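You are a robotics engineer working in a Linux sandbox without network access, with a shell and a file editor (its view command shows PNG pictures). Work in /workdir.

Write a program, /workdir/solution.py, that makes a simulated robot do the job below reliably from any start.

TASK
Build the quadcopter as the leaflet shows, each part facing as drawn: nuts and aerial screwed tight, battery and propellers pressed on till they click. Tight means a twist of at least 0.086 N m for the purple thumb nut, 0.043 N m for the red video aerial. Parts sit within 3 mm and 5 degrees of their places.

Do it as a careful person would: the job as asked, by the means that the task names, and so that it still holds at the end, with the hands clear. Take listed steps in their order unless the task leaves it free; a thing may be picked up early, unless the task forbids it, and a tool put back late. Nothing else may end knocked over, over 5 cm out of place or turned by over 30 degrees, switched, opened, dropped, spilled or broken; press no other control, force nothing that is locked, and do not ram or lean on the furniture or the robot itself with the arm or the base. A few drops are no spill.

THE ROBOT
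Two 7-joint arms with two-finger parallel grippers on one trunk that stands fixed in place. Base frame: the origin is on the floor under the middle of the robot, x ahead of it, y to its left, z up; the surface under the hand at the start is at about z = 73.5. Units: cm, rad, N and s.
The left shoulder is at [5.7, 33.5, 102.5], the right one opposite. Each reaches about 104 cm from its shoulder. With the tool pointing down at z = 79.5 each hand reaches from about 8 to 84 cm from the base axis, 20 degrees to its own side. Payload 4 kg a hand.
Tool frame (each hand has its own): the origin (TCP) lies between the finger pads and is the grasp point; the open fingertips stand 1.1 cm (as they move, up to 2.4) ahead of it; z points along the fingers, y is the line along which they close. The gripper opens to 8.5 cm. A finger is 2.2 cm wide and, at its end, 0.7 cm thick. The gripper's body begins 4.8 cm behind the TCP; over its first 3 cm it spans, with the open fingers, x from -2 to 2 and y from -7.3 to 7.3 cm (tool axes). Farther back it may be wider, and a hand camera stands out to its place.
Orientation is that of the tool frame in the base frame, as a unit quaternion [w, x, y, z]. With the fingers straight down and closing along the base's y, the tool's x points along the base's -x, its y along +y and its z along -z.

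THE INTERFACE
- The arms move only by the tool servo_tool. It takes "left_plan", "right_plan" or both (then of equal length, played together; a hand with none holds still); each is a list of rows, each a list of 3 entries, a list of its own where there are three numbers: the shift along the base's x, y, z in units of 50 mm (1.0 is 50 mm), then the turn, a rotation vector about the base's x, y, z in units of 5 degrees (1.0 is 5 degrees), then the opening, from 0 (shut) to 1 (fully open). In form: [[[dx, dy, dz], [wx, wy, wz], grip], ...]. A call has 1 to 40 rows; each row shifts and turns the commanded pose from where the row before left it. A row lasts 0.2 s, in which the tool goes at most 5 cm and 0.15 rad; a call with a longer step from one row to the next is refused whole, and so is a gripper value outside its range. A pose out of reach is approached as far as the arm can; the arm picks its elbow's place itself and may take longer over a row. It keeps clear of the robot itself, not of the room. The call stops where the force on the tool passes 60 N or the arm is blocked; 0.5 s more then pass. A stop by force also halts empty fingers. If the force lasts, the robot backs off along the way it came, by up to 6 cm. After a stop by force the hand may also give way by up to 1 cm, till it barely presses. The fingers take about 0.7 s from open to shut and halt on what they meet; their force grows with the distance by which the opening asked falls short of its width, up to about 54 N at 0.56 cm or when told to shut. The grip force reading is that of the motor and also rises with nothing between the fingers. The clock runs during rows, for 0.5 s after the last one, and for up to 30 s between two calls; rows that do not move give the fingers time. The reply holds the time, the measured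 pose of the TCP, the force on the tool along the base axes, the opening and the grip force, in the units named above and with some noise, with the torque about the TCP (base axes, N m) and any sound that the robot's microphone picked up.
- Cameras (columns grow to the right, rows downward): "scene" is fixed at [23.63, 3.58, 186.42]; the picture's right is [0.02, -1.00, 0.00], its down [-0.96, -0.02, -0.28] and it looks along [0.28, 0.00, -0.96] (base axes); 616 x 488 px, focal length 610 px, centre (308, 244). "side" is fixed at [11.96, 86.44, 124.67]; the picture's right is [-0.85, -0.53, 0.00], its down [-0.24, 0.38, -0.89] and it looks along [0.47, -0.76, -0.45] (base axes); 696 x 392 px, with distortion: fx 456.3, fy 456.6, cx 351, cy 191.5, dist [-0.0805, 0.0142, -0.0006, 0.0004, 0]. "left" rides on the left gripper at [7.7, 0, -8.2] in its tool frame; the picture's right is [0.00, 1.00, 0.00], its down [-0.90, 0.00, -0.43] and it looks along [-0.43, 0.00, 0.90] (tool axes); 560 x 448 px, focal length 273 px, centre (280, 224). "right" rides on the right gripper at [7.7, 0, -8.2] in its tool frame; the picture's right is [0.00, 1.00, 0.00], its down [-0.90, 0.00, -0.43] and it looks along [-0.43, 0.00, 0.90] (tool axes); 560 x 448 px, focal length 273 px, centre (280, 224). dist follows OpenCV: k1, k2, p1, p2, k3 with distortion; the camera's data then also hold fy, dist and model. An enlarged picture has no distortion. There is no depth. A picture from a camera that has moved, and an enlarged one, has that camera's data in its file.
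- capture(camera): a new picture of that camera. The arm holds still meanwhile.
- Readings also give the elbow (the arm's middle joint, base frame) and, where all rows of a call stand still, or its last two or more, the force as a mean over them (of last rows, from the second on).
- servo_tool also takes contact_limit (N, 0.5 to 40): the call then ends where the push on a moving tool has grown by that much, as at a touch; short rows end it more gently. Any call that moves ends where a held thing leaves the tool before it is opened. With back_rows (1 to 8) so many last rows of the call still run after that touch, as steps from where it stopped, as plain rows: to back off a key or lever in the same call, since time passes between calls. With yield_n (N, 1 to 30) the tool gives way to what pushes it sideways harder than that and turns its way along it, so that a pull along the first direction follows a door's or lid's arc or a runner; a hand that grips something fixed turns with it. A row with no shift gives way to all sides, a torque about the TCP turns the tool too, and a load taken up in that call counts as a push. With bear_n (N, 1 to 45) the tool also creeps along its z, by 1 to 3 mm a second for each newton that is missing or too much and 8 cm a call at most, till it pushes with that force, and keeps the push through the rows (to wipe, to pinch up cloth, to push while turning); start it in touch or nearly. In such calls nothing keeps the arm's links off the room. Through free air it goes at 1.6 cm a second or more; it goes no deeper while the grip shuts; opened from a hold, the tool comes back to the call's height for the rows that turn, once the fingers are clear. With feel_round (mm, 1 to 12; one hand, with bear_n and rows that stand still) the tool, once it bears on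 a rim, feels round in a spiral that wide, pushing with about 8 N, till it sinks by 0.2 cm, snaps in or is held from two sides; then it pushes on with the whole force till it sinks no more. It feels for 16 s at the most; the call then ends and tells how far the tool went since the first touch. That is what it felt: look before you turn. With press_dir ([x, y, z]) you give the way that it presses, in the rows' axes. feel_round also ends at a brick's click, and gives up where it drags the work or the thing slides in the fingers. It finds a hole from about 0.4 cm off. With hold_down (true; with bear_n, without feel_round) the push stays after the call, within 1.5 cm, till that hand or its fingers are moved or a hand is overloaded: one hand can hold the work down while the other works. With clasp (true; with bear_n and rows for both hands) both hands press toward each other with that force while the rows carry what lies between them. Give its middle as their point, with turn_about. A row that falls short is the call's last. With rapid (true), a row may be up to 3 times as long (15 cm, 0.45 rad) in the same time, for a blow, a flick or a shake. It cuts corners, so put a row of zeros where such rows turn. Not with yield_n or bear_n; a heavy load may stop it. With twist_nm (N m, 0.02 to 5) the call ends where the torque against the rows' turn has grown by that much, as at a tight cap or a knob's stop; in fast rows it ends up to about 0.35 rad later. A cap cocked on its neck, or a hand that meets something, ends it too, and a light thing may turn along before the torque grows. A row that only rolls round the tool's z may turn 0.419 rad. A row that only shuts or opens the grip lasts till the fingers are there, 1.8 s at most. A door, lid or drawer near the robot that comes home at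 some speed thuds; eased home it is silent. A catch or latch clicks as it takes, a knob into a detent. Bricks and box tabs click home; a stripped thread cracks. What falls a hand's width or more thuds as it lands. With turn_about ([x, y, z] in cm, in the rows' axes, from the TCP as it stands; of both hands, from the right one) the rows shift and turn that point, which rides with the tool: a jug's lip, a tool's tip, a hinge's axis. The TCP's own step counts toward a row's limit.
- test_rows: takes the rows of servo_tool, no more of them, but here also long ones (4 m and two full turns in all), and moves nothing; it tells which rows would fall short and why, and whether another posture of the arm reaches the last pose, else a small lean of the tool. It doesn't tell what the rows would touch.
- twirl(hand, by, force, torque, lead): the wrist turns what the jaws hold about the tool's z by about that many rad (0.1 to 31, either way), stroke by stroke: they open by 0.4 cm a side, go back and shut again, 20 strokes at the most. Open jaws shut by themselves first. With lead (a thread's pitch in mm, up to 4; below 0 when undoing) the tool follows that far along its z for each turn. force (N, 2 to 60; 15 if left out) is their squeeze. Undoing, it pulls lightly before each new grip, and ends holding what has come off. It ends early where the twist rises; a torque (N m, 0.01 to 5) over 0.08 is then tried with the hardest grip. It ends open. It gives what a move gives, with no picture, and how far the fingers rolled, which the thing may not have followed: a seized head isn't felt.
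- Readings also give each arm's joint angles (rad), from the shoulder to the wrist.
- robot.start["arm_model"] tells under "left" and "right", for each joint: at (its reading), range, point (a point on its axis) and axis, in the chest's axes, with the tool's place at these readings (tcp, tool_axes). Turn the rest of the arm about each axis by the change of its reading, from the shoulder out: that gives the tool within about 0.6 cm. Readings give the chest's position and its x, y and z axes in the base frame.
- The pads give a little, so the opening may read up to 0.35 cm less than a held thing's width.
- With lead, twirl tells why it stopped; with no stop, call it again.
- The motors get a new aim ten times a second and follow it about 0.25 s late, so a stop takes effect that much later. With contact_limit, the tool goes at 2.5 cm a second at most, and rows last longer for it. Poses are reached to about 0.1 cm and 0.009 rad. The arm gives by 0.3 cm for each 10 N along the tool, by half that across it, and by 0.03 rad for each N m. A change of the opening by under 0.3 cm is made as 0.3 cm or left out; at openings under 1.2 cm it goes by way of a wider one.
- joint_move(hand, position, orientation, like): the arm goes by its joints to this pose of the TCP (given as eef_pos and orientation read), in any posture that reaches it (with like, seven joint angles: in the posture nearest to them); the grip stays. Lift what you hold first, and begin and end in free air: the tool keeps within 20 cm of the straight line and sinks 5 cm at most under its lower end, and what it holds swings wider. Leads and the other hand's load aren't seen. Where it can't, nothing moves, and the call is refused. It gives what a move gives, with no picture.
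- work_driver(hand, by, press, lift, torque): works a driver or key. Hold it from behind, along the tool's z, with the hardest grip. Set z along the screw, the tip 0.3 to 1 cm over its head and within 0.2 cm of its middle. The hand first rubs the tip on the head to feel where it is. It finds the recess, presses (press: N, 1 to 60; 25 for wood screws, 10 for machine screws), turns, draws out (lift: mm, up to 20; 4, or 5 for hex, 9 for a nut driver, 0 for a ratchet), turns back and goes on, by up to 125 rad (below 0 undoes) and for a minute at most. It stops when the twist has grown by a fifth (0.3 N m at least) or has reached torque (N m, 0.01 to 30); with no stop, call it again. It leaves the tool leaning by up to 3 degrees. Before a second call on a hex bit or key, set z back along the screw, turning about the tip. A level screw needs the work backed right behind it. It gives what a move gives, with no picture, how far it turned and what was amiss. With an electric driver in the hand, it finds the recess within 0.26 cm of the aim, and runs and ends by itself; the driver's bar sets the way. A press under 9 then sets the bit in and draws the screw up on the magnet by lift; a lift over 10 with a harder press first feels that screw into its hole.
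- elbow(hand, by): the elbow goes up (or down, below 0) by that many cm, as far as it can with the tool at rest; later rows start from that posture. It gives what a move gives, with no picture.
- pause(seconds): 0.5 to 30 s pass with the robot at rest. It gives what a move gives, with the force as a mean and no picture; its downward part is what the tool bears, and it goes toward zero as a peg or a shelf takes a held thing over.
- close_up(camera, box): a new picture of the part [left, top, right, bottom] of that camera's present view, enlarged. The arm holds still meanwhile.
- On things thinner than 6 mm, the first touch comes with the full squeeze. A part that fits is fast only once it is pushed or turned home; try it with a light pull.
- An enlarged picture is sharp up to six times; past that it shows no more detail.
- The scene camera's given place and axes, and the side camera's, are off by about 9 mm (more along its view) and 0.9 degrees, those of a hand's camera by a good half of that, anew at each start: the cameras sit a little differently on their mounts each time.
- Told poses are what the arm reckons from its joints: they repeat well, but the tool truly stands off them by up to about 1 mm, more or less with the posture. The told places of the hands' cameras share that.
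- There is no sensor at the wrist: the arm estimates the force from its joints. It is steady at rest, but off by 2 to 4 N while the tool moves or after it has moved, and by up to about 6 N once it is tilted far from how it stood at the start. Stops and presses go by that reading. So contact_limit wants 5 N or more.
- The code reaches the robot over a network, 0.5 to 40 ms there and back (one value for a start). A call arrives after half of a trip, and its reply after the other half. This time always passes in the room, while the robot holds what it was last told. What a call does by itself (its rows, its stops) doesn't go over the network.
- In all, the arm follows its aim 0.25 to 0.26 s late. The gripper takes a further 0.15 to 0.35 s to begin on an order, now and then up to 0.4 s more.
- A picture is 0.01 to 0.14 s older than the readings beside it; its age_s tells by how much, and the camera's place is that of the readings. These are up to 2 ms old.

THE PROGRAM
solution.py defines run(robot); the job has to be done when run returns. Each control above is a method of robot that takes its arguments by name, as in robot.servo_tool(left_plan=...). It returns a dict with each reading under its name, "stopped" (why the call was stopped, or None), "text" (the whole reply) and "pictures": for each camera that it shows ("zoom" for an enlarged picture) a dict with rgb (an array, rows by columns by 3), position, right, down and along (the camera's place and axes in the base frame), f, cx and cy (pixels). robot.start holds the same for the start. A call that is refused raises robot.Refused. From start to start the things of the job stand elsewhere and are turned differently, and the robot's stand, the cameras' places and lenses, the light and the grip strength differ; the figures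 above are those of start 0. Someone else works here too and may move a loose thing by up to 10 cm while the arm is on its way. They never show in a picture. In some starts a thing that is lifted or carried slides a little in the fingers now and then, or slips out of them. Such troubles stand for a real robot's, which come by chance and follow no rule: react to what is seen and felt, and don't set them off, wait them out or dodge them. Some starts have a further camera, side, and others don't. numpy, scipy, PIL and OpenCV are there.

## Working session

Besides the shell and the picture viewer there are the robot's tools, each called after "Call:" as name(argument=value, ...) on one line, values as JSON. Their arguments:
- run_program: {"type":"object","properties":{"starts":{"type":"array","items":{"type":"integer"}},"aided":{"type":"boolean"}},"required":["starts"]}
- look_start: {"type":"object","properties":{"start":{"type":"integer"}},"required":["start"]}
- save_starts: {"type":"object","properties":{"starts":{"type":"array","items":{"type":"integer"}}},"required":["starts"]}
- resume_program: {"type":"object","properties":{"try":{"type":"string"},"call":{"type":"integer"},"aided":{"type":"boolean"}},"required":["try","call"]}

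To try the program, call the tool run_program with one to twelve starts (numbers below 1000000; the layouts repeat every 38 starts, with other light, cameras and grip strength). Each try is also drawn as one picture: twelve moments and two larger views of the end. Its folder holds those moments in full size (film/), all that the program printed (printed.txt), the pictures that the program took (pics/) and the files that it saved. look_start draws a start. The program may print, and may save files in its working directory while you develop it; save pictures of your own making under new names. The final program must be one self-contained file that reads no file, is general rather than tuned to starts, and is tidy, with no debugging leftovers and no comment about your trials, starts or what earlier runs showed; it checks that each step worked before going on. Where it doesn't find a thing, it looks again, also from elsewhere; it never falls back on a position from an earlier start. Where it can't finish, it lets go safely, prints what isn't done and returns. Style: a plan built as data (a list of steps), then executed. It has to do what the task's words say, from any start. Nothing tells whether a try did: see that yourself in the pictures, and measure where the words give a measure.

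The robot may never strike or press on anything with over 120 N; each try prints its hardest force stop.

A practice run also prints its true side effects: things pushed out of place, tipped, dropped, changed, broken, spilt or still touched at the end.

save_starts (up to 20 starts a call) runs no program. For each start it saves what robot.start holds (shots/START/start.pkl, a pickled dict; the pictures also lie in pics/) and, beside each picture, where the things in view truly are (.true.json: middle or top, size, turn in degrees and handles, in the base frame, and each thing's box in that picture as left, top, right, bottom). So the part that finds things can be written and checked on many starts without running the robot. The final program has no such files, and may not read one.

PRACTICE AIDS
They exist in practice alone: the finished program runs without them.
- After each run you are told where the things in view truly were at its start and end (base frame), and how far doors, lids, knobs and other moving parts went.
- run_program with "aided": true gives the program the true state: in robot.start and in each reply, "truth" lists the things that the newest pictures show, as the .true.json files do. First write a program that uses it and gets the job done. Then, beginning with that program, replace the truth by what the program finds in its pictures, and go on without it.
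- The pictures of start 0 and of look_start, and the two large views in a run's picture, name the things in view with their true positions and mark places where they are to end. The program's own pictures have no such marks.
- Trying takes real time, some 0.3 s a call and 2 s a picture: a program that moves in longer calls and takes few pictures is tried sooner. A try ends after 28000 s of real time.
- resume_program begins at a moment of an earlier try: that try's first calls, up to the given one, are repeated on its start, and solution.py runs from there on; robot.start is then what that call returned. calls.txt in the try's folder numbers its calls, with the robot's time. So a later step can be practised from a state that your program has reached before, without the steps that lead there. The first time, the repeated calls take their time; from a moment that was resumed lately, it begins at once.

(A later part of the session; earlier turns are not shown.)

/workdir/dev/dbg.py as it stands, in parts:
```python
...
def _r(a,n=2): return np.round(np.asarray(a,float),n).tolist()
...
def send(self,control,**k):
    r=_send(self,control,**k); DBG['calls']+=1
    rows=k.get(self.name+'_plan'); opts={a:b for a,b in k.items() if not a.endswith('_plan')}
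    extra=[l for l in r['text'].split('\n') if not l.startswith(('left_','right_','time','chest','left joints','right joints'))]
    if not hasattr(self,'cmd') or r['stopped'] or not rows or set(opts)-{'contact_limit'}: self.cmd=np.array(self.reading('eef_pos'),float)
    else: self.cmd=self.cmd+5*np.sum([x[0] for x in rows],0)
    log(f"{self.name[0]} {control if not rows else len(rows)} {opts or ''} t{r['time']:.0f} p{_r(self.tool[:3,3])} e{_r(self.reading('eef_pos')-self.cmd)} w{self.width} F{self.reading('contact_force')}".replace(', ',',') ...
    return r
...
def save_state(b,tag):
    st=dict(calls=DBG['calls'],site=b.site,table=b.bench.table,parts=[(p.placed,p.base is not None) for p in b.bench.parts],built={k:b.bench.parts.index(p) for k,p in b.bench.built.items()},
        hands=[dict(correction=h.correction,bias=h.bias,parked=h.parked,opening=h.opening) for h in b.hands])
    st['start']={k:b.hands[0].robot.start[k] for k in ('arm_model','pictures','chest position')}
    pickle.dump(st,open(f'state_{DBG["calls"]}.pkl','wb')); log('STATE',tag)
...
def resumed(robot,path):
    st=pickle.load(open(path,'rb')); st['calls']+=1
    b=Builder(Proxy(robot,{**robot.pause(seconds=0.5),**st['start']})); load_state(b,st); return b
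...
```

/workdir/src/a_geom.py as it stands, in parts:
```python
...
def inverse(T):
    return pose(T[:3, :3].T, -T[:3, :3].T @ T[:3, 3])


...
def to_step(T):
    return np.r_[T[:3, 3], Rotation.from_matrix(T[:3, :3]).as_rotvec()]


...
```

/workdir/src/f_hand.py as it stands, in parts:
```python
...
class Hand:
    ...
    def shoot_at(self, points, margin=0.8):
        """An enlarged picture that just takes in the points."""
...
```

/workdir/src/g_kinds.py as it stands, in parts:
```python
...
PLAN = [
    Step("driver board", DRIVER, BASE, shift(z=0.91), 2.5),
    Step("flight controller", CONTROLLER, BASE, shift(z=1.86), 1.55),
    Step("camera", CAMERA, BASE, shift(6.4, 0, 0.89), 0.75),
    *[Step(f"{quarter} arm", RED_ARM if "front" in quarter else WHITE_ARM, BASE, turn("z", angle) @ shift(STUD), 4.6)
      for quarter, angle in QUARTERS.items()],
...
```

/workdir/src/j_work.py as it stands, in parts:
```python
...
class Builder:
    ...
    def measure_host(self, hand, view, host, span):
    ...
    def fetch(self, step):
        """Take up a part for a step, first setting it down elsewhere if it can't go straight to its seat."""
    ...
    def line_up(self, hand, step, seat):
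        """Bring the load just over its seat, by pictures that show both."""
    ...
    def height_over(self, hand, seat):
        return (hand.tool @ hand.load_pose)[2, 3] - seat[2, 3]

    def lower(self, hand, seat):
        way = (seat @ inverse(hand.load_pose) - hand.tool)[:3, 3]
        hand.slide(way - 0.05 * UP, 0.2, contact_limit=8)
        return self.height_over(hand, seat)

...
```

```bash
cd /workdir; cat src/i_choose.py
```

```text
# ----------------------------------------------------------------------------
# Choosing: grasps, places to set things down, and the place to build.
# ----------------------------------------------------------------------------

LEANS = (0, 12, -12, 24, -24, 35, -35, 45, -45, 52, -52)
LEAST_ROOM = 0.12


@dataclass
class Transfer:
    """A way to take a part somewhere; the hold is the tool's pose in the part's frame."""
    hand: Hand
    grip: Grip
    hold: np.ndarray
    opening: float
    goal: np.ndarray
    cost: float


def lean_of(T):
    return np.degrees(np.arccos(np.clip(-T[..., 2, 2], -1, 1)))


def holds_on(kind, T, leans):
    """The grips and tool poses (in the part's frame) with which a part can be taken up."""
    for grip in kind.grips:
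        point = apply(T, grip.point)
        depth = min(grip.depth, point[2] - TABLE - 0.2)
        for across in grip.lines @ T[:3, :3].T:
            if abs(across[2]) < (0.13 if tilt_of(T) > 30 else 0.5):
                ahead = unit(np.cross(across, UP))
                frame = inverse(T) @ pose(np.column_stack([ahead, across, np.cross(ahead, across)]), point)
                for lean in leans:
                    beyond = (depth - 1.1 * abs(np.sin(np.radians(lean)))) / np.cos(np.radians(lean))
                    yield grip, frame @ turn("y", -lean) @ DOWN @ shift(z=beyond - fingertip(grip.width))


def room_to_grip(bench, part, T, grip, hold, opening):
    """The least gap around the hand, open and shut, when it is at a part in this pose."""
    tool, gap = T @ hold, 1.0
    for width in (opening, grip.width + 0.3):
        form = form_of_hand(width)
        heights = apply(tool, form.points)[:, 2] - TABLE
        if heights.min() < 0.1 or heights[form.points[:, 2] < -3].min() < 0.8:
            return -1.0
        if form.gap(apply(inverse(hold), part.kind.cloud), 0.1) < 0.03:
            return -1.0
        gap = bench.room(form, tool, [part], gap)
    return gap


def best_transfer(bench, hands, part, start, goals, straight):
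    """The cheapest way to take a part from a pose to one of the goals, or None.

    If it is to be straight, the tool has to point down at the goal.
    """
    holds = list(holds_on(part.kind, start, (0,) if straight else LEANS))
    if not holds or not len(goals):
        return None
    in_part = np.array([hold for _, hold in holds])
    picks, places = start @ in_part, np.array(goals)[:, None] @ in_part
    turning = np.arccos(np.clip(((places[..., :3, :3] * picks[:, :3, :3]).sum((-1, -2)) - 1) / 2, -1, 1))
    awkward = ([grip.drawback for grip, _ in holds] + 0.05 * turning + (lean_of(picks) + lean_of(places)) / 80
               + np.where(lean_of(places) > (12 if straight else 55), np.inf, 0))
    if straight and part.kind.lookout is not None:
        awkward += 0.15 * (1 - in_part[:, :3, 0] @ part.kind.lookout)
    strains = np.array([np.broadcast_arrays(hand.strain(picks), hand.strain(places)) for hand in hands])
    costs = awkward + np.where(strains.max(1) > 1, np.inf, 0.5 * (strains ** 2).sum(1))

    @lru_cache(None)
    def room_at_start(k):
        grip, hold = holds[k]
        openings = [min(FULL_OPENING, grip.width + more) for more in (1.5, 0.8)]
        rooms = [room_to_grip(bench, part, start, grip, hold, opening) for opening in openings]
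        return (rooms[0], openings[0]) if rooms[0] >= min(0.5, rooms[1]) else (rooms[1], openings[1])

    best = None
    for index in np.argsort(costs, axis=None)[:3000]:
        h, g, k = np.unravel_index(index, costs.shape)
        if costs[h, g, k] >= (best.cost - 0.05 if best else np.inf):
            break
        (grip, hold), (room, opening) = holds[k], room_at_start(k)
        if room > LEAST_ROOM:
            room = min(room, room_to_grip(bench, part, goals[g], grip, hold, grip.width + 0.7))
            cost = costs[h, g, k] + max(0, 0.6 - room)
            if room > LEAST_ROOM and (best is None or cost < best.cost):
                best = Transfer(hands[h], grip, hold, opening, goals[g], cost)
    return best


def gap_to_drone(sites, points):
    """How far points lie from the finished drone's arms and body, for sites given as (x, y, yaw)."""
    sites = np.asarray(sites, float)
    local = (points[:, :2] @ [1, 1j] - (sites[..., :2] @ [1, 1j])[..., None]) * np.exp(-1j * np.radians(sites[..., 2:] + 45))
    along, aside = np.maximum(abs(local.real), abs(local.imag)), np.minimum(abs(local.real), abs(local.imag))
    return np.minimum(np.hypot(np.maximum(along - STUD - MOTOR, 0), aside) - 1.6, abs(local) - 8.2)


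def in_the_way(sites, part, T):
    """Whether a loose part in this pose hampers the building, or could no longer be taken up."""
    grip = apply(T, [part.kind.grips[0].point])
    wide_berth = 8.0 if part.kind.period == 120 else 4.0
    return ((gap_to_drone(sites, apply(T, part.kind.cloud[::25])).min(-1) < 1.5)
            | (gap_to_drone(sites, grip)[..., 0] < wide_berth))


def best_site(bench, hands):
    """Where to build, as (x, y, yaw): where the fewest things have to be moved beforehand."""
    here = (*bench.base.pose[:2, 3], yaw_of(bench.base.pose))
    sites = np.array([here, *product(range(36, 72, 2), range(-30, 31, 2), here[2] + np.arange(-45, 45, 15))])
    moved = np.arange(len(sites)) > 0
    motors = (sites[:, :2] @ [1, 1j])[:, None] + (STUD + MOTOR) * np.exp(1j * np.radians(sites[:, 2:] + CORNERS))
    motors = np.stack([motors.real, motors.imag], -1)
    shoulders = np.array([hand.shoulder[:2] for hand in hands])
    to_motors = np.linalg.norm(motors - shoulders[:, None, None], axis=-1)
    to_middle = np.linalg.norm(sites[:, :2] - shoulders[:, None], axis=-1)
    reaches_motors = (to_motors.max(-1) < 69) & (to_motors.min(-1) > 30)
    reaches_body = (to_middle < 61) & (to_middle > 37)

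    cost = moved * (1.0 + 0.01 * np.linalg.norm(sites[:, :2] - here[:2], axis=1) + 0.001 * abs(sites[:, 2] - here[2]))
    takes = np.linalg.norm(here[:2] - shoulders, axis=1) < 73
    cost += moved * ~(takes[:, None] & (to_middle < 69)).any(0)
    cost += 0.05 * np.maximum(0, to_middle.min(0) - 55)
    cost += 50 * ((to_motors.min(0).max(-1) > 68) | ~reaches_body.any(0) | (inland(bench.table, motors).min(-1) < 4))
    for part in bench.known([bench.base]):
        if part.kind is LEAFLET:
            cost += 50 * (gap_to_drone(sites, part.cloud[part.cloud[:, 2] < TABLE + 1]).min(-1) < 6)
        elif part.kind is STAND:
            cost += 50 * (gap_to_drone(sites, part.cloud[::25]).min(-1) < 2)
        else:
            takes = np.linalg.norm(part.middle[:2] - shoulders, axis=1) < 70
            delivers = takes[:, None] & (reaches_motors if part.kind.period == 120 else reaches_body)
            hampers = in_the_way(sites, part, part.pose) & (moved | (part.kind not in EARLY))
            cost += np.maximum(hampers, 0.8 * ~delivers.any(0))
    return sites[cost.argmin()]


def free_spots(bench, hands, part, site):
    """Places with room for a part at any yaw, the best first."""
    spots = np.array(list(product(range(28, 80, 2), range(-56, 57, 2))), float)
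    size = np.linalg.norm(part.kind.cloud[:, :2] - part.shape.middle[:2], axis=1).max()
    others = np.concatenate([other.cloud[::8] for other in bench.known([part])])
    room = cKDTree(others[others[:, 2] < TABLE + 8, :2]).query(spots)[0] - size
    clear = gap_to_drone(site, spots) > max(size + 2, 8.5 if part.kind.period == 120 else 5)
    reach = np.array([np.linalg.norm(spots - hand.shoulder[:2], axis=1) for hand in hands])
    cost = (0.3 * np.maximum(0, 6 - room) + 0.01 * np.linalg.norm(spots - part.middle[:2], axis=1)
            + 0.1 * np.maximum(0, abs(reach - 51).min(0) - 11))
    order = [k for k in np.argsort(cost) if clear[k] and room[k] > 1.5 and inland(bench.table, spots[k]) > size + 3]
    chosen = []
    for spot in spots[order]:
        if all(np.linalg.norm(spot - other) > 5 for other in chosen):
            chosen.append(spot)
    return chosen


def resting(kind, spot, rest=UPRIGHT):
    """The poses of a part at rest on a spot."""
    middle = apply(rest, kind.shape.middle)
    return [flat(*spot, yaw, TABLE) @ shift(-middle[0], -middle[1]) @ rest for yaw in range(0, 360, 15)]


def best_relay(bench, hands, part, site, seats):
    """A way to set a part down upright on a free spot from which it can go to its seat, or else nearer to that."""
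    spots = free_spots(bench, hands, part, site)
    options = []
    for spot in spots:
        option = best_transfer(bench, hands, part, part.pose, resting(part.kind, spot), False)
        if option and best_transfer(bench, hands, part, option.goal, seats, True):
            options.append(option)
            if len(options) == 3:
                break
    if options:
        return options[np.argmin([option.cost + 0.1 * k for k, option in enumerate(options)])]
    middle = np.mean([hand.shoulder[:2] for hand in hands], 0) + (42, 0)
    for spot in sorted(spots, key=lambda spot: np.linalg.norm(spot - middle))[:10]:
        for rest in part.kind.rests:
            goals = resting(part.kind, spot, rest)[::2]
            if tilt_of(rest) > 30:
                goals = [T for T in goals if best_transfer(bench, hands, part, T, resting(part.kind, spot), False)]
            option = best_transfer(bench, hands, part, part.pose, goals, False)
            if option:
                return option
    return None
```

```bash
cd /workdir; cat src/j_work.py dev/dbg.py dev/x1.py dev/lib.py dev/show.py dev/lg.sh dev/build.sh
```

```text
# ----------------------------------------------------------------------------
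# The work.
# ----------------------------------------------------------------------------

SURVEY_HEIGHT = TABLE + 38.5
FREE = (1, 1, 1, 4, 4, 8)
CALIBRATION_VIEWS = [(-130, 0, 19), (-90, 22, 22), (-45, 0, 19), (45, 0, 19), (90, -10, 27), (130, 0, 19)]


def apart(shape, A, B):
    """How far a shape's points lie apart, at most, between two poses."""
    return np.linalg.norm(apply(A, shape.points) - apply(B, shape.points), axis=1).max()


class Builder:
    def __init__(self, robot):
        readings = dict(robot.start)
        self.hands = [Hand(robot, name, readings) for name in ("left", "right")]
        self.bench = Bench()
        self.site = None

    # Moving

    def travel(self, hand, goal):
        """Move to a pose in free air, passing over all that lies between."""
        other = self.hands[hand is self.hands[0]]
        if not other.parked:
            other.parked = True
            self.cross(other, tool_at((38, 54 * other.side, TABLE + 32), 90 * other.side))
        hand.parked = False
        self.cross(hand, goal)
        if hand.miss(goal) > 0.4:
            hand.go(goal)
        if hand.miss(goal) > 0.4:
            hand.out_of_reach.append(goal)
            raise Trouble(f"the {hand.name} hand fell short of its pose")

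    def cross(self, hand, goal):
        start = hand.tool
        forms = [(form_of_hand(max(hand.width, hand.opening)), UPRIGHT)]
        if hand.load:
            forms.append((hand.load.kind.bounds, hand.load_pose))
        low, high = sorted((start[2, 3], goal[2, 3]))
        for floor in low + np.array([0, 1.5, 3, 5, 8, 12, 17, 24]):
            over_start, over_goal = (shift(z=max(0, floor - T[2, 3])) @ T for T in (start, goal))
            if all(apply(T @ held, form.points)[:, 2].min() > TABLE + 1.0
                   and self.bench.room(form, T @ held, [hand.load], 1.2) >= 1.2
                   for T in [over_start, *hand.route(over_start, over_goal, 0.5)] for form, held in forms):
                break
        if not hand.go(over_start, over_goal, goal):
            self.check_load(hand)
            raise Trouble(f"the {hand.name} hand was stopped on its way")

    # Looking

    def sweep(self, hand, yaw, stations):
        views = []
        for y in stations:
            self.travel(hand, tool_at((55, y * hand.side, SURVEY_HEIGHT), yaw * hand.side))
            views += [hand.shoot((middle, 0.45), 0.5) for middle in (0.25, 0.75)]
        return views

    def survey(self):
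        """Look the table over from both sides, calibrating the cameras in between."""
        bench = self.bench
        for hand in self.hands:
            hand.go(shift(z=SURVEY_HEIGHT - hand.tool[2, 3]) @ hand.tool)
        outward = {hand: self.sweep(hand, 90, (5, 30)) for hand in self.hands}
        views = sum(outward.values(), [])
        bench.table = Chart(views).tabletop()
        bench.identify(views, [bench.leaflet])
        bench.identify(views, bench.parts[1:])
        for hand in self.hands[::-1]:
            self.calibrate(hand)
            for view in outward[hand]:
                view.camera = view.told @ hand.correction
            views += self.sweep(hand, -90, (56, 30))
        bench.table = Chart(views).tabletop()
        bench.identify(views, [bench.leaflet])
        bench.identify(views, bench.parts[1:])

    def calibrate(self, hand):
        """Look at one part from all round, and correct the camera's mount till the views agree."""
        def tour(part):
            facing = hand.bearing(tool_at(part.middle, 0)) + 180
            return np.array([hand.aimed_at(part.middle, facing + roll, lean, distance)
                             for roll, lean, distance in CALIBRATION_VIEWS])

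        def drawback(part):
            room = min(self.bench.room(form_of_hand(FULL_OPENING), T) for T in tour(part))
            return hand.strain(tour(part)).max() + (room < 3) + 0.3 * (part.shape.radius < 4) + 0.2 * (part.kind.period == 120)

        targets = [part for part in self.bench.known() if part.kind.grips and part.kind.period]
        for part in sorted(targets, key=drawback)[:4]:
            sightings = []
            for T in tour(part):
                self.travel(hand, T)
                view = hand.shoot_at(part.cloud, 1.5)
                around_it = self.surroundings(hand, view, part)
                found = fit([view], part.shape, part.pose, around_it, (2, 2, 0.3, 0.3, 0.3, 10), 2.0)
                found = fit([view], part.shape, found.pose, around_it, FREE, 0.4)
                if found.score > 0.5:
                    sightings.append((view, found.pose))
            if len(sightings) >= 5 and hand.calibrate(sightings, part.shape) < 0.07:
                return
        raise Trouble(f"the {hand.name} camera could not be calibrated")

    def surroundings(self, hand, view, *but):
        """What else may show near some parts: the hand itself, its load and their neighbours."""
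        scene = self.bench.scene(but[0].middle, but[0].shape.radius + 3, [*but, hand.load, self.bench.leaflet])
        scene.append((fingers(round(10 * hand.width)), view.tool))
        if hand.load and hand.load not in but:
            scene.append((hand.load.shape, view.tool @ hand.load_pose))
        return scene

    def spot(self, hand, part):
        """Measure a part that should lie about where it was last seen; whether it does."""
        view = hand.shoot_at(part.cloud, 1.2)
        around_it = self.surroundings(hand, view, part)
        guesses = [part.pose @ turn("z", spin) for spin in ((0, 90, 180, 270) if part.kind is CONTROLLER else (0,))]
        fits = [fit([view], part.shape, guess, around_it, ON_TABLE, 0.8) for guess in guesses]
        merits = [found.score * likeness(view, part.shape, found.pose, around_it) for found in fits]
        if max(merits) > 0.3:
            part.pose = fits[np.argmax(merits)].pose
        return max(merits) > 0.3

    def search(self, hand, part):
        """Look for a part around where it was, from several sides, and then all over the table."""
        place, views = np.r_[part.middle[:2], TABLE], []
        part.pose = None
        facing = hand.bearing(tool_at(place, 0)) + 180
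        options = np.array([hand.aimed_at(place, facing + roll, lean, 42)
                            for roll in range(-120, 121, 30) for lean in (0, 15, -10, 30, 50)])
        options = [T for T in options[np.argsort(hand.strain(options), kind="stable")]
                   if hand.strain(T) < 1 and self.bench.room(form_of_hand(FULL_OPENING), T) >= 3]
        hand.opening = FULL_OPENING
        while options and len(views) < 3:
            self.travel(hand, options[0])
            views.append(hand.shoot((0.5, 0.45), 0.6))
            self.bench.identify(views, [part])
            if part.pose is not None:
                return
            options = [T for T in options if np.linalg.norm((T @ hand.mount)[:3, 3] - views[-1].eye) > 18]
        self.look_again([part])

    def look_again(self, parts):
        """Look the whole table over for parts that are lost."""
        views = []
        for hand in self.hands:
            hand.opening = FULL_OPENING
            views += self.sweep(hand, 90, (5, 30)) + self.sweep(hand, -90, (56, 30))
        self.bench.identify(views, parts)
        for part in parts:
            if part.pose is None:
                raise Trouble(f"the {part.kind.name} was not found")

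    def measure_load(self, hand, view):
        part = hand.load
        part.pose = view.tool @ hand.load_pose
        found = fit([view], part.shape, part.pose, self.surroundings(hand, view, part), (0.1, 0.1, 0.03, 1, 1, 1), 0.3)
        hand.load_pose = inverse(view.tool) @ found.pose
        part.pose = found.pose
        return found

    def measure_host(self, hand, view, host, span):
        bench, members = self.bench, list(self.bench.built.values())
        found = fit([view], bench.drone(), bench.base.pose, self.surroundings(hand, view, *members), ON_TABLE, span)
        bench.base.pose = found.pose
        if host is not bench.base:
            host.pose = fit([view], host.shape, host.pose, self.surroundings(hand, view, host),
                            (0.1, 0.1, 0.01, 0.03, 0.03, 1), 0.2).pose
        return found

    # Handling

    def check_load(self, hand):
        if hand.load and hand.width < hand.grip.width - 0.45:
            part, hand.load = hand.load, None
            part.pose = hand.tool @ hand.load_pose
            self.search(hand, part)
            raise Trouble(f"the {part.kind.name} slipped out of the fingers")

    def take(self, part, transfer):
        """Take up a part as planned; False if it lies elsewhere than thought."""
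        hand, planned = transfer.hand, part.pose
        hand.opening = min(FULL_OPENING, transfer.grip.width + 2.5)
        self.travel(hand, part.pose @ transfer.hold @ shift(z=-4.5))
        if not self.spot(hand, part):
            self.search(hand, part)
            return False
        if apart(part.shape, planned, part.pose) > 0.8:
            return False
        tool = part.pose @ transfer.hold
        hand.opening = transfer.opening
        hand.go(tool @ shift(z=-3.5), tool @ shift(z=-2.5))
        if not hand.go(tool, contact_limit=8):
            hand.go(tool @ shift(z=-5))
            raise Trouble(f"the fingers met something on their way to the {part.kind.name}")
        hand.set_opening(0)
        if abs(hand.width + 0.1 - transfer.grip.width) > 0.35:
            hand.set_opening(max(transfer.opening, hand.width + 0.8))
            hand.go(tool @ shift(z=-5))
            raise Trouble(f"the fingers did not close on the {part.kind.name}")
        view = hand.shoot_at(part.cloud, 0.6)
        part.pose = fit([view], part.shape, part.pose, self.surroundings(hand, view, part), ON_TABLE, 0.3).pose
        hand.load, hand.grip, hand.load_pose = part, transfer.grip, inverse(view.tool) @ part.pose
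        hand.slide(1.5 * UP)
        self.check_load(hand)
        return True

    def release(self, hand, back=4.5):
        part, hand.load = hand.load, None
        part.pose = hand.tool @ hand.load_pose
        hand.set_opening(hand.grip.width + 0.7)
        hand.slide(-back * hand.tool[:3, 2])

    def set_down(self, hand, goal):
        part = hand.load
        self.travel(hand, shift(z=1.2) @ goal @ inverse(hand.load_pose))
        self.measure_load(hand, hand.shoot_at(apply(hand.tool @ hand.load_pose, part.shape.points)))
        hand.go(shift(z=0.6) @ goal @ inverse(hand.load_pose))
        hand.slide((goal @ inverse(hand.load_pose) - hand.tool)[:3, 3], 0.2, contact_limit=6)
        self.release(hand)
        part.pose = goal

    def carry(self, part, choose):
        """Move a part as the choice has it, choosing anew if it is found elsewhere."""
        for _ in range(5):
            transfer = choose()
            if transfer is None:
                raise Trouble(f"there is no way to take the {part.kind.name}")
            if self.take(part, transfer):
                return self.set_down(transfer.hand, transfer.goal)
        raise Trouble(f"the {part.kind.name} keeps moving")

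    def move_aside(self, part):
        step = next(step for step in PLAN if step.kind is part.kind and step.name not in self.bench.built)
        seats = [flat(*self.site, TABLE) @ place_in_drone(step) @ turn("z", spin) for spin in part.kind.spins]
        self.carry(part, lambda: best_relay(self.bench, self.hands, part, self.site, seats))

    def prepare_site(self):
        bench = self.bench
        self.site = best_site(bench, self.hands)
        goal = flat(*self.site, TABLE)
        moved = apart(BOTTOM.shape, goal, bench.base.pose) > 0.5
        for part in bench.loose():
            if in_the_way(self.site, part, part.pose) and (moved or part.kind not in EARLY):
                self.move_aside(part)
        if moved:
            self.carry(bench.base, lambda: best_transfer(bench, self.hands, bench.base, bench.base.pose, [goal], False))

    # Mounting

    def seats(self, step):
        return [self.bench.built[step.host].pose @ step.seat @ turn("z", spin) for spin in step.kind.spins]

    def fetch(self, step):
        """Take up a part for a step, first setting it down elsewhere if it can't go straight to its seat."""
        bench = self.bench
        for _ in range(8):
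            parts = [part for part in bench.loose() if part.kind is step.kind]
            options = [(best_transfer(bench, self.hands, part, part.pose, self.seats(step), True), part) for part in parts]
            options = [option for option in options if option[0]]
            if not options:
                self.move_aside(parts[0])
                continue
            transfer, part = min(options, key=lambda option: option[0].cost)
            if self.take(part, transfer):
                return transfer
        raise Trouble(f"no {step.kind.name} could be taken up")

    def line_up(self, hand, step, seat):
        """Bring the load just over its seat, by pictures that show both."""
        part, host = hand.load, self.bench.built[step.host]
        seat_on_host = inverse(host.pose) @ seat
        self.travel(hand, shift(z=step.lead + 1.0) @ seat @ inverse(hand.load_pose))
        for attempt in range(4):
            shown = self.bench.base if host.kind is TOP else host
            view = hand.shoot_at(np.r_[shown.cloud, apply(hand.tool @ hand.load_pose, part.shape.points)], 0.3)
            self.measure_host(hand, view, host, 0.3 if attempt else 1.0)
            self.measure_load(hand, view)
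            seat = host.pose @ seat_on_host
            if not part.kind.period:
                seat = seat @ turn("z", yaw_of(inverse(seat) @ part.pose))
            off = inverse(seat) @ part.pose
            if attempt and np.linalg.norm(off[:2, 3]) < 0.07 and abs(yaw_of(off)) < 0.7:
                break
            hand.go(shift(z=step.lead + 0.35) @ seat @ inverse(hand.load_pose))
        return seat

    def height_over(self, hand, seat):
        return (hand.tool @ hand.load_pose)[2, 3] - seat[2, 3]

    def lower(self, hand, seat):
        way = (seat @ inverse(hand.load_pose) - hand.tool)[:3, 3]
        hand.slide(way - 0.05 * UP, 0.2, contact_limit=8)
        return self.height_over(hand, seat)

    def mount(self, step):
        transfer = self.fetch(step)
        hand, part = transfer.hand, transfer.hand.load
        seat = self.line_up(hand, step, transfer.goal)
        left = self.lower(hand, seat)
        self.fasten(hand, step, seat, left)
        self.inspect(hand, step, part, seat)

    def fasten(self, hand, step, seat, left):
        self.release(hand)

    def inspect(self, hand, step, part, seat):
        bench, host = self.bench, self.bench.built[step.host]
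        seat_on_host = inverse(host.pose) @ seat
        part.pose = seat
        view = hand.shoot_at(np.r_[host.cloud, part.cloud], 0.3)
        self.measure_host(hand, view, host, 0.4)
        seat = host.pose @ seat_on_host
        found = fit([view], part.shape, seat, self.surroundings(hand, view, part), (0.3, 0.3, 0.3, 2, 2, 3), 0.4)
        off = inverse(seat) @ found.pose
        print('   inspect', step.name, off[:3, 3].round(2), round(tilt_of(off), 1), round(yaw_of(off), 1), round(found.score, 2))
        part.pose = seat
        part.attach(bench.base)
        bench.built[step.name] = part


# ---- development hooks (never in the final file)
import pickle, time, os, traceback
DBG=dict(n=0,calls=0,fits=[],t0=time.time())
def _r(a,n=2): return np.round(np.asarray(a,float),n).tolist()
LOG=open('log.txt','w',buffering=1)
def log(*a): print(f"[{DBG['calls']}]",*a,file=LOG)
_fit=fit
def fit(views,shape,guess,others=(),slack=(1, 1, 0.02, 0.05, 0.05, 10),span=0.5,prior=None):
    r=_fit(views,shape,guess,others,slack,span,prior)
    import sys
    who=sys._getframe(1).f_code.co_name
    if who!='trial':
        name=next((k.name for k,_ in INVENTORY if k.shape is shape),'drone')
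        d=inverse(guess)@r.pose; v=views[0]
        log(f"  fit#{v.n} {who} {name} score {r.score:.2f} n{r.seen} d{_r(r.pose[:3,3]-guess[:3,3])} rot{_r(np.degrees(to_step(r.pose@inverse(guess))[3:]),1)}")
        with open('fits.pkl','ab') as f: pickle.dump(dict(n=v.n,who=who,name=name,guess=guess,pose=r.pose,slack=slack,span=span,
            shape=name if name!='drone' else [(s.rings,s.paint) for s in shape.solids],
            others=[(next((k.name for k,_ in INVENTORY if k.shape is sh),None) or [(s.rings,s.paint) for s in sh.solids],T) for sh,T in others]),f)
    return r
_shoot=Hand.shoot
def shoot(self,*a):
    v=_shoot(self,*a); DBG['calls']+=1; v.n=DBG['calls']; os.makedirs('v',exist_ok=True)
    cv2.imwrite(f'v/{v.n}.png',v.rgb[...,::-1])
    pickle.dump(dict(told=v.told,camera=v.camera,f=v.f,centre=v.centre,tool=v.tool,width=self.width,hand=self.name),open(f'v/{v.n}.pkl','wb'))
    return v
Hand.shoot=shoot
_send=Hand.send
def send(self,control,**k):
    r=_send(self,control,**k); DBG['calls']+=1
    rows=k.get(self.name+'_plan'); opts={a:b for a,b in k.items() if not a.endswith('_plan')}
    extra=[l for l in r['text'].split('\n') if not l.startswith(('left_','right_','time','chest','left joints','right joints'))]
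    if not hasattr(self,'cmd') or r['stopped'] or not rows or set(opts)-{'contact_limit'}: self.cmd=np.array(self.reading('eef_pos'),float)
    else: self.cmd=self.cmd+5*np.sum([x[0] for x in rows],0)
    log(f"{self.name[0]} {control if not rows else len(rows)} {opts or ''} t{r['time']:.0f} p{_r(self.tool[:3,3])} e{_r(self.reading('eef_pos')-self.cmd)} w{self.width} F{self.reading('contact_force')}".replace(', ',','),*extra)
    return r
Hand.send=send
def _trace(cls,name):
    f=getattr(cls,name)
    def g(self,*a,**k):
        log('>',name,*[x.name if hasattr(x,'name') else x.kind.name+str(_r(x.middle,1) if x.pose is not None else None) if isinstance(x,Part) else f"{x.hand.name} lean{lean_of(x.goal@x.hold):.0f} open{x.opening:.1f} cost{x.cost:.2f}" if isinstance(x,Transfer) else _r(x) if isinstance(x,float) else '' for x in a],f"real {time.time()-DBG['t0']:.0f}")
        r=f(self,*a,**k)
        if isinstance(r,(bool,float,np.floating,np.bool_)): log('<',name,round(float(r),3))
        return r
    setattr(cls,name,g)
for n in ('survey','calibrate','take','set_down','move_aside','prepare_site','fetch','line_up','lower','mount','fasten','inspect','search','spot','press','screw'):
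    if hasattr(Builder,n): _trace(Builder,n)
_trace(Hand,'calibrate')
def save_state(b,tag):
    st=dict(calls=DBG['calls'],site=b.site,table=b.bench.table,parts=[(p.placed,p.base is not None) for p in b.bench.parts],built={k:b.bench.parts.index(p) for k,p in b.bench.built.items()},
        hands=[dict(correction=h.correction,bias=h.bias,parked=h.parked,opening=h.opening) for h in b.hands])
    st['start']={k:b.hands[0].robot.start[k] for k in ('arm_model','pictures','chest position')}
    pickle.dump(st,open(f'state_{DBG["calls"]}.pkl','wb')); log('STATE',tag)
def load_state(b,st):
    b.site=st['site']; b.bench.table=st['table']; DBG['calls']=st['calls']
    for p,(T,on) in zip(b.bench.parts,st['parts']): p.placed=T; p.base=b.bench.base if on else None
    b.bench.built={k:b.bench.parts[i] for k,i in st['built'].items()}
    for h,d in zip(b.hands,st['hands']): h.__dict__.update(d)
class Proxy:
    def __init__(s,robot,extra): s.r=robot; s.start={**robot.start,**extra}
    def __getattr__(s,k): return getattr(s.r,k)
def resumed(robot,path):
    st=pickle.load(open(path,'rb')); st['calls']+=1
    b=Builder(Proxy(robot,{**robot.pause(seconds=0.5),**st['start']})); load_state(b,st); return b
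def attempt(f,*a):
    for k in range(4):
        try: return f(*a)
        except Trouble as t: print('trouble:',t); log('TROUBLE',t)
    raise RuntimeError('gave up')
def run(robot):
    b=Builder(robot)
    try:
        b.survey(); save_state(b,'surveyed')
        print([p.kind.name for p in b.bench.parts if p.pose is None])
        attempt(b.prepare_site); print('site',_r(b.site,1)); save_state(b,'site')
        for step in PLAN[:8]:
            attempt(b.mount,step); save_state(b,step.name)
    except Exception: traceback.print_exc(limit=-2)
import sys,glob,pickle,json,time
sys.path.insert(0,'/workdir/dev')
for f in sorted(glob.glob('/workdir/src/[a-z]_*.py')): exec(compile(open(f).read(),f,'exec'))
from montage import montage
def draw(view,shape,T,others=(),col=(255,0,255),im=None,zoom=1,span=0.1):
    if im is None: im=cv2.resize((255*(view.rgb/255.)**0.8).astype(np.uint8),None,fx=zoom,fy=zoom,interpolation=cv2.INTER_CUBIC)
    o=Outline(view,shape,T,others,count=3000)
    if len(o):
        g,t=Matches(view,o,T,span).misfit(T,0.4*span)
        for u,tt in zip((view.project(apply(T,o.points))+0.5)*zoom-0.5,t):
            cv2.circle(im,(int(u[0]*16),int(u[1]*16)),12,(0,255,255) if tt>0.2 else col,-1,cv2.LINE_AA,4)
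    return im
def wire(view,solids,T,im=None,col=(255,0,255),zoom=1):
    if im is None: im=cv2.resize((255*(view.rgb/255.)**0.7).astype(np.uint8),None,fx=zoom,fy=zoom,interpolation=cv2.INTER_CUBIC)
    sh=Shape(solids); u=(view.project(apply(T,sh.points))+.5)*zoom-.5
    for e in sh.edges: cv2.line(im,tuple(np.int32(u[e[0]]*16)),tuple(np.int32(u[e[1]]*16)),col,1,cv2.LINE_AA,4)
    return im
def truth(s):
    out={}
    for f in glob.glob(f'/workdir/shots/{s}/pics/*.true.json'):
        d=json.load(open(f))
        for a in (d if isinstance(d,list) else d['things']): out[(a['name'],tuple(a['centre']))]=a
    return list(out.values())
"""show.py RUN n1 n2 ... : overlay of the fits on pictures n (append 'r' for raw)"""
import os
exec(open('/workdir/dev/lib.py').read())
KN={k.name:k for k,_ in INVENTORY}
def rundir(r): return sorted(glob.glob(f'/workdir/runs/{r}*'))[0] if not os.path.isdir(f'/workdir/runs/{r}') else f'/workdir/runs/{r}'
import os
def getview(d,n):
    m=pickle.load(open(f'{d}/v/{n}.pkl','rb')); T=m['told']
    v=View(dict(rgb=cv2.imread(f'{d}/v/{n}.png')[...,::-1].copy(),position=T[:3,3],right=T[:3,0],down=T[:3,1],along=T[:3,2],f=m['f'],cx=m['centre'][0]+.5,cy=m['centre'][1]+.5))
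    v.camera=m['camera']; v.tool=m['tool']; v.width=m['width']; v.n=n; return v
def getfits(d):
    out=[]
    if os.path.exists(f'{d}/fits.pkl'):
      with open(f'{d}/fits.pkl','rb') as f:
        while True:
            try: out.append(pickle.load(f))
            except EOFError: break
    return out
def sh(x): return KN[x].shape if isinstance(x,str) else Shape([Solid(r,p) for r,p in x])
if __name__=='__main__':
    d=rundir(sys.argv[1]); F=getfits(d); ims=[]
    for a in sys.argv[2:]:
        n=int(a.rstrip('r')); v=getview(d,n); im=cv2.resize((255*(v.rgb/255.)**0.8).astype(np.uint8),None,fx=1,fy=1)
        if not a.endswith('r'):
            last={f['name']:f for f in F if f['n']==n}
            for f in last.values(): im=draw(v,sh(f['shape']),f['pose'],[(sh(s),T) for s,T in f['others']],im=im)
        ims.append(im)
    montage(ims,'/workdir/dev/m.png',min(3,len(ims)) if len(ims)!=4 else 2,None,sys.argv[2:])
#!/bin/bash
# lg.sh RUN from to [width]: log lines between two call numbers
awk -v a=$2 -v b=$3 '{n=substr($1,2)+0} n>=a && n<=b' /workdir/runs/$1*/log.txt | sed 's/; the commanded pose is now the measured one//; s/contact_limit/cl/; s/ real [0-9]*//; s/, /,/g; s/-0\.0\([],]\)/0\1/g; s/0\.0\([],]\)/0\1/g' | cut -c1-${4:-170}
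#!/bin/bash
# usage: build.sh [extra files...] -> solution.py
cd /workdir; cat src/[a-z]_*.py "$@" > solution.py; python3 -m py_compile solution.py
```

```bash
cd /workdir; cat > dev/x2.py <<'EOF'
def run(robot):
    b=resumed(robot,'/workdir/runs/013_start0/state_260.pkl')
    try:
        step=PLAN[8]
        transfer=b.fetch(step); hand=transfer.hand; part=hand.load
        seat=b.line_up(hand,step,transfer.goal)
        left=b.lower(hand,seat); print('left',left)
        save_state(b,'nut lowered')
        hand.shoot_at(b.bench.base.cloud,0.3)
        for k in range(4):
            r=hand.send('twirl',hand=hand.name,by=20,force=15,torque=0.1,lead=0.7)
            print(r['text']); print({k:v for k,v in r.items() if not k.startswith(('left_','right_','text','pictures','chest'))})
            print('height',b.height_over(hand,seat))
            v=hand.shoot_at(b.bench.base.cloud,0.3)
            T=b.bench.base.pose; b.measure_host(hand,v,b.bench.base,0.6); print('base moved',_r(to_step(inverse(T)@b.bench.base.pose),3))
            if r['stopped']: break
    except Exception: traceback.print_exc(limit=-2)
EOF
dev/build.sh dev/dbg.py dev/x2.py; tail -3 runs/013_start0/calls.txt
```

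```text
258 409.7 s servo_tool
259 410.8 s servo_tool
260 410.9 s close_up
```

Call:
resume_program(try="013_start0", call=260)

```text
start 0: the program ran to its end; ended at 608 s after 20 calls; force stops 0; side effects: none; picture: runs/014_start0/film.png
truly, at the start (base frame, cm): drone bottom plate middle [61.5, -3.2, 76.2], turned -95.0 degrees; blue motor driver board middle [43.8, 8.5, 74.1], turned 43.0 degrees; purple flight controller middle [44.7, -13.0, 74.1], turned 179.0 degrees; small drone camera middle [43.8, -5.0, 74.8], turned -30.0 degrees; drone top plate middle [52.3, 39.5, 74.1], turned -50.0 degrees; red motor arm middle [56.1, 9.8, 76.0], turned -51.0 degrees; red motor arm middle [67.6, 8.4, 76.0], turned -177.0 degrees; white motor arm middle [79.9, 35.4, 76.0], turned 51.0 degrees; white motor arm middle [59.0, 22.4, 76.0], turned -5.0 degrees; purple thumb nut middle [39.8, 34.3, 74.4], turned -135.0 degrees; purple thumb nut middle [49.4, 26.7, 74.4], turned -142.0 degrees; purple thumb nut middle [67.6, 52.0, 74.4], turned -59.0 degrees; purple thumb nut middle [46.1, 20.9, 74.4], turned -92.0 degrees; red video aerial middle [48.0, 46.7, 74.3], turned -57.0 degrees; grey flight battery middle [77.0, -5.1, 75.0], turned 29.0 degrees; yellow propeller middle [46.3, -26.8, 74.6], turned 5.0 degrees
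truly, at the end (base frame, cm): drone bottom plate middle [53.9, -2.4, 76.2], turned -156.0 degrees; blue motor driver board middle [54.3, -3.3, 75.0], turned -156.0 degrees; purple flight controller middle [53.9, -2.6, 76.0], turned -156.0 degrees; small drone camera middle [51.1, 3.8, 75.7], turned -156.0 degrees; drone top plate middle [53.9, -2.4, 78.0], turned -156.0 degrees; red motor arm middle [57.0, 5.9, 76.0], turned 71.0 degrees; red motor arm middle [45.4, 0.5, 76.0], turned 161.0 degrees; white motor arm middle [62.4, -5.7, 76.0], turned -19.0 degrees; white motor arm middle [50.8, -11.0, 76.0], turned -109.0 degrees; purple thumb nut middle [39.8, 34.3, 74.4], turned -135.0 degrees; purple thumb nut middle [49.4, 26.7, 74.4], turned -142.0 degrees; purple thumb nut middle [67.6, 52.0, 74.4], turned -59.0 degrees; purple thumb nut middle [49.4, -0.8, 78.6], turned -134.0 degrees; red video aerial middle [48.0, 46.7, 74.3], turned -57.0 degrees; grey flight battery middle [77.0, -5.1, 75.0], turned 29.0 degrees; yellow propeller middle [46.3, -26.8, 74.6], turned 5.0 degrees
.1
right_joint angles: [-0.637, 0.187, -0.077, 1.627, 0.023, 1.328, 2.126]
right_elbow: [11.91, -38.0, 143.78]
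chest position: [0.01, -0.0, 102.49]
chest axes: [[1.0, 0.0, 0.0], [0.0, 1.0, 0.0], [0.0, 0.0, 1.0]]
fingers rolled: 16.93
strokes: 6
{'stopped': None, 'time': 491.7, 'fingers rolled': 16.93, 'strokes': 6}
height 0.2250789697445441
base moved [0.12, -0.03, 0.001, 0.0, -0.0, -0.016]
time: 562.9
left_eef_pos: [49.4, -0.96, 80.82]
left_orientation: [0.0, 0.435, 0.9, -0.006]
left_contact_force: [-0.4, 0.0, 0.0]
left_mean force: [-0.38, 0.06, 0.0]
left_wrist_torque: [-0.08, 0.03, -0.01]
left_grip_width: 2.28
left_finger_force: 0.2
left_joint angles: [0.211, 1.009, -0.888, 1.414, 0.815, 1.101, 2.808]
left_elbow: [40.71, 26.3, 125.31]
right_eef_pos: [38.07, -53.83, 105.37]
right_orientation: [0.001, 0.707, 0.707, -0.004]
right_contact_force: [1.3, -0.5, 2.2]
right_mean force: [1.3, -0.48, 2.21]
right_wrist_torque: [0.04, 0.15, 0.03]
right_grip_width: 2.28
right_finger_force: 0.0
right_joint angles: [-0.637, 0.187, -0.077, 1.627, 0.023, 1.328, 2.126]
right_elbow: [11.91, -38.0, 143.78]
chest position: [0.01, -0.0, 102.49]
chest axes: [[1.0, 0.0, 0.0], [0.0, 1.0, 0.0], [0.0, 0.0, 1.0]]
fingers rolled: 15.708
strokes: 6
{'stopped': None, 'time': 562.9, 'fingers rolled': 15.708, 'strokes': 6}
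height -0.06495495732274037
base moved [-0.101, -0.083, 0.001, 0.0, -0.0, -0.022]
time: 608.3
left_eef_pos: [49.45, -0.98, 80.77]
left_orientation: [-0.003, -0.647, 0.763, -0.003]
left_contact_force: [1.8, -0.8, -2.2]
left_mean force: [1.82, -0.8, -2.23]
left_wrist_torque: [0.2, 0.28, 0.04]
left_grip_width: 2.32
left_finger_force: 0.1
left_joint angles: [0.457, 0.85, -0.36, 1.426, 0.328, 0.92, 0.833]
left_elbow: [34.51, 19.59, 130.39]
right_eef_pos: [38.07, -53.83, 105.38]
right_orientation: [0.001, 0.707, 0.707, -0.004]
right_contact_force: [0.9, -0.9, 2.2]
right_mean force: [0.95, -0.83, 2.18]
right_wrist_torque: [0.03, 0.07, 0.01]
right_grip_width: 2.28
right_finger_force: 0.1
right_joint angles: [-0.637, 0.187, -0.077, 1.627, 0.023, 1.328, 2.126]
right_elbow: [11.91, -38.0, 143.78]
chest position: [0.01, -0.0, 102.49]
chest axes: [[1.0, 0.0, 0.0], [0.0, 1.0, 0.0], [0.0, 0.0, 1.0]]
fingers rolled: 4.73
strokes: 5
stopped: the twist at the wrist rose to the torque asked for
{'stopped': 'the twist at the wrist rose to the torque asked for', 'time': 608.3, 'fingers rolled': 4.73, 'strokes': 5}
height -0.15372698912581484
base moved [0.239, 0.338, 0.0, 0.0, 0.0, -0.006]
```

```bash
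cd /workdir; head -3 runs/014_start0/printed.txt; dev/lg.sh 014 0 999 220; cat runs/014_start0/calls.txt | tail -22; python3 dev/show.py 014 273 276 278 282
```

```text
left 0.4641266598254248
time: 491.7
left_eef_pos: [49.23, -1.12, 81.13]
[261] > fetch front left nut
[261] > take thumb nut[46.0,20.9,74.4] left lean0 open3.0 cost0.00
[262] l 13  t416 p[45.95,20.96,81.27] e[0,0,0] w4.05 F[1.4,0.8,-0.6]
[262] > spot left thumb nut[46.0,20.9,74.4]
[263]   fit#263 spot thumb nut score 0.91 n458 d[0.07,0.11,0] rot[0,0,27.7]
[263] < spot 1.0
[264] l 5  t418 p[46.04,21.04,79.23] e[-0.03,0.05,-0.01] w3.04 F[1.4,0.3,1.3]
[265] l 1 {'cl': 8} t420 p[46.02,20.94,76.73] e[-0.08,0.01,-0.03] w3.04 F[0.8,-0.3,-0.3]
[266] l 1  t421 p[46.01,20.94,76.73] e[-0.09,0.01,-0.03] w1.56 F[0.9,-0.4,-0.4]
[267]   fit#267 take thumb nut score 0.93 n465 d[0.01,0,0] rot[0,0,4.9]
[268] l 1  t422 p[46.04,20.95,78.21] e[-0.06,0.03,-0.05] w1.56 F[3.0,-1.8,-1.2]
[268] < take 1.0
[268] > line_up left front left nut 
[269] l 11  t425 p[49.15,-1.37,83.2] e[-0.01,-0.03,0] w1.56 F[1.3,-0.9,-1.7]
[270]   fit#270 measure_host drone score 0.82 n718 d[0.04,-0.02,0] rot[0,0,0]
[270]   fit#270 measure_load thumb nut score 0.86 n125 d[0,-0.01,-0.01] rot[-0.3,-0.1,0]
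[271] l 1  t426 p[49.14,-1.33,82.52] e[-0.03,-0.03,0] w1.56 F[1.6,0,-1.1]
[272]   fit#272 measure_host drone score 0.82 n708 d[-0.02,-0.03,0.01] rot[0,0,0]
[272]   fit#272 measure_load thumb nut score 0.75 n124 d[0.01,-0.01,0] rot[-0.1,-0.3,0]
[272] > lower left 
[273] l 9 {'cl': 8} t429 p[49.09,-1.29,81.34] e[0,0,0] w1.56 F[1.4,-1.1,0] stopped in row 9 (left hand): the force on the tool changed by as much as was asked; the commanded pose now lies on the row's line,as far along a
[273] < lower 0.464
[273] STATE nut lowered
[275] l twirl {'hand': 'left','by': 20,'force': 15,'torque': 0.1,'lead': 0.7} t492 p[49.14,-1.1,81.1] e[0,0,0] w2.37 F[0.4,-0.4,-0.3] fingers rolled: 16.93 strokes: 6
[276]   fit#276 measure_host drone score 0.94 n611 d[-0.05,0.11,0] rot[0,0,-0.9]
[277] l twirl {'hand': 'left','by': 20,'force': 15,'torque': 0.1,'lead': 0.7} t563 p[49.3,-0.95,80.81] e[0,0,0] w2.28 F[-0.4,0,0] fingers rolled: 15.708 strokes: 6
[278]   fit#278 measure_host drone score 0.84 n593 d[0.13,-0.03,0] rot[0,0,-1.2]
[279] l twirl {'hand': 'left','by': 20,'force': 15,'torque': 0.1,'lead': 0.7} t608 p[49.35,-0.99,80.72] e[0,0,0] w2.32 F[1.8,-0.8,-2.2] fingers rolled: 4.73 strokes: 5 stopped: the twist at the wrist rose to the torque a
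[280]   fit#280 measure_host drone score 0.11 n557 d[-0.41,-0.01,0] rot[0,0,-0.3]
259 410.8 s servo_tool
260 410.9 s close_up
261 411.9 s pause
262 416.3 s servo_tool
263 416.4 s close_up
264 418.0 s servo_tool
265 419.6 s servo_tool
266 420.9 s servo_tool
267 421.0 s close_up
268 421.8 s servo_tool
269 424.8 s servo_tool
270 424.9 s close_up
271 425.8 s servo_tool
272 425.9 s close_up
273 428.6 s servo_tool
274 428.6 s close_up
275 491.7 s twirl
276 491.7 s close_up
277 562.9 s twirl
278 563.0 s close_up
279 608.3 s twirl
280 608.3 s close_upTraceback (most recent call last):
  File "/workdir/dev/show.py", line 23, in <module>
    n=int(a.rstrip('r')); v=getview(d,n); im=cv2.resize((255*(v.rgb/255.)**0.8).astype(np.uint8),None,fx=1,fy=1)
                            ~~~~~~~^^^^^
  File "/workdir/dev/show.py", line 8, in getview
    m=pickle.load(open(f'{d}/v/{n}.pkl','rb')); T=m['told']
                  ~~~~^^^^^^^^^^^^^^^^^^^^^^^
FileNotFoundError: [Errno 2] No such file or directory: '/workdir/runs/014_start0/v/273.pkl'
```

```bash
cd /workdir; python3 dev/show.py 014 272 274r 276 278 280 280r
```

```text
(no output)
```

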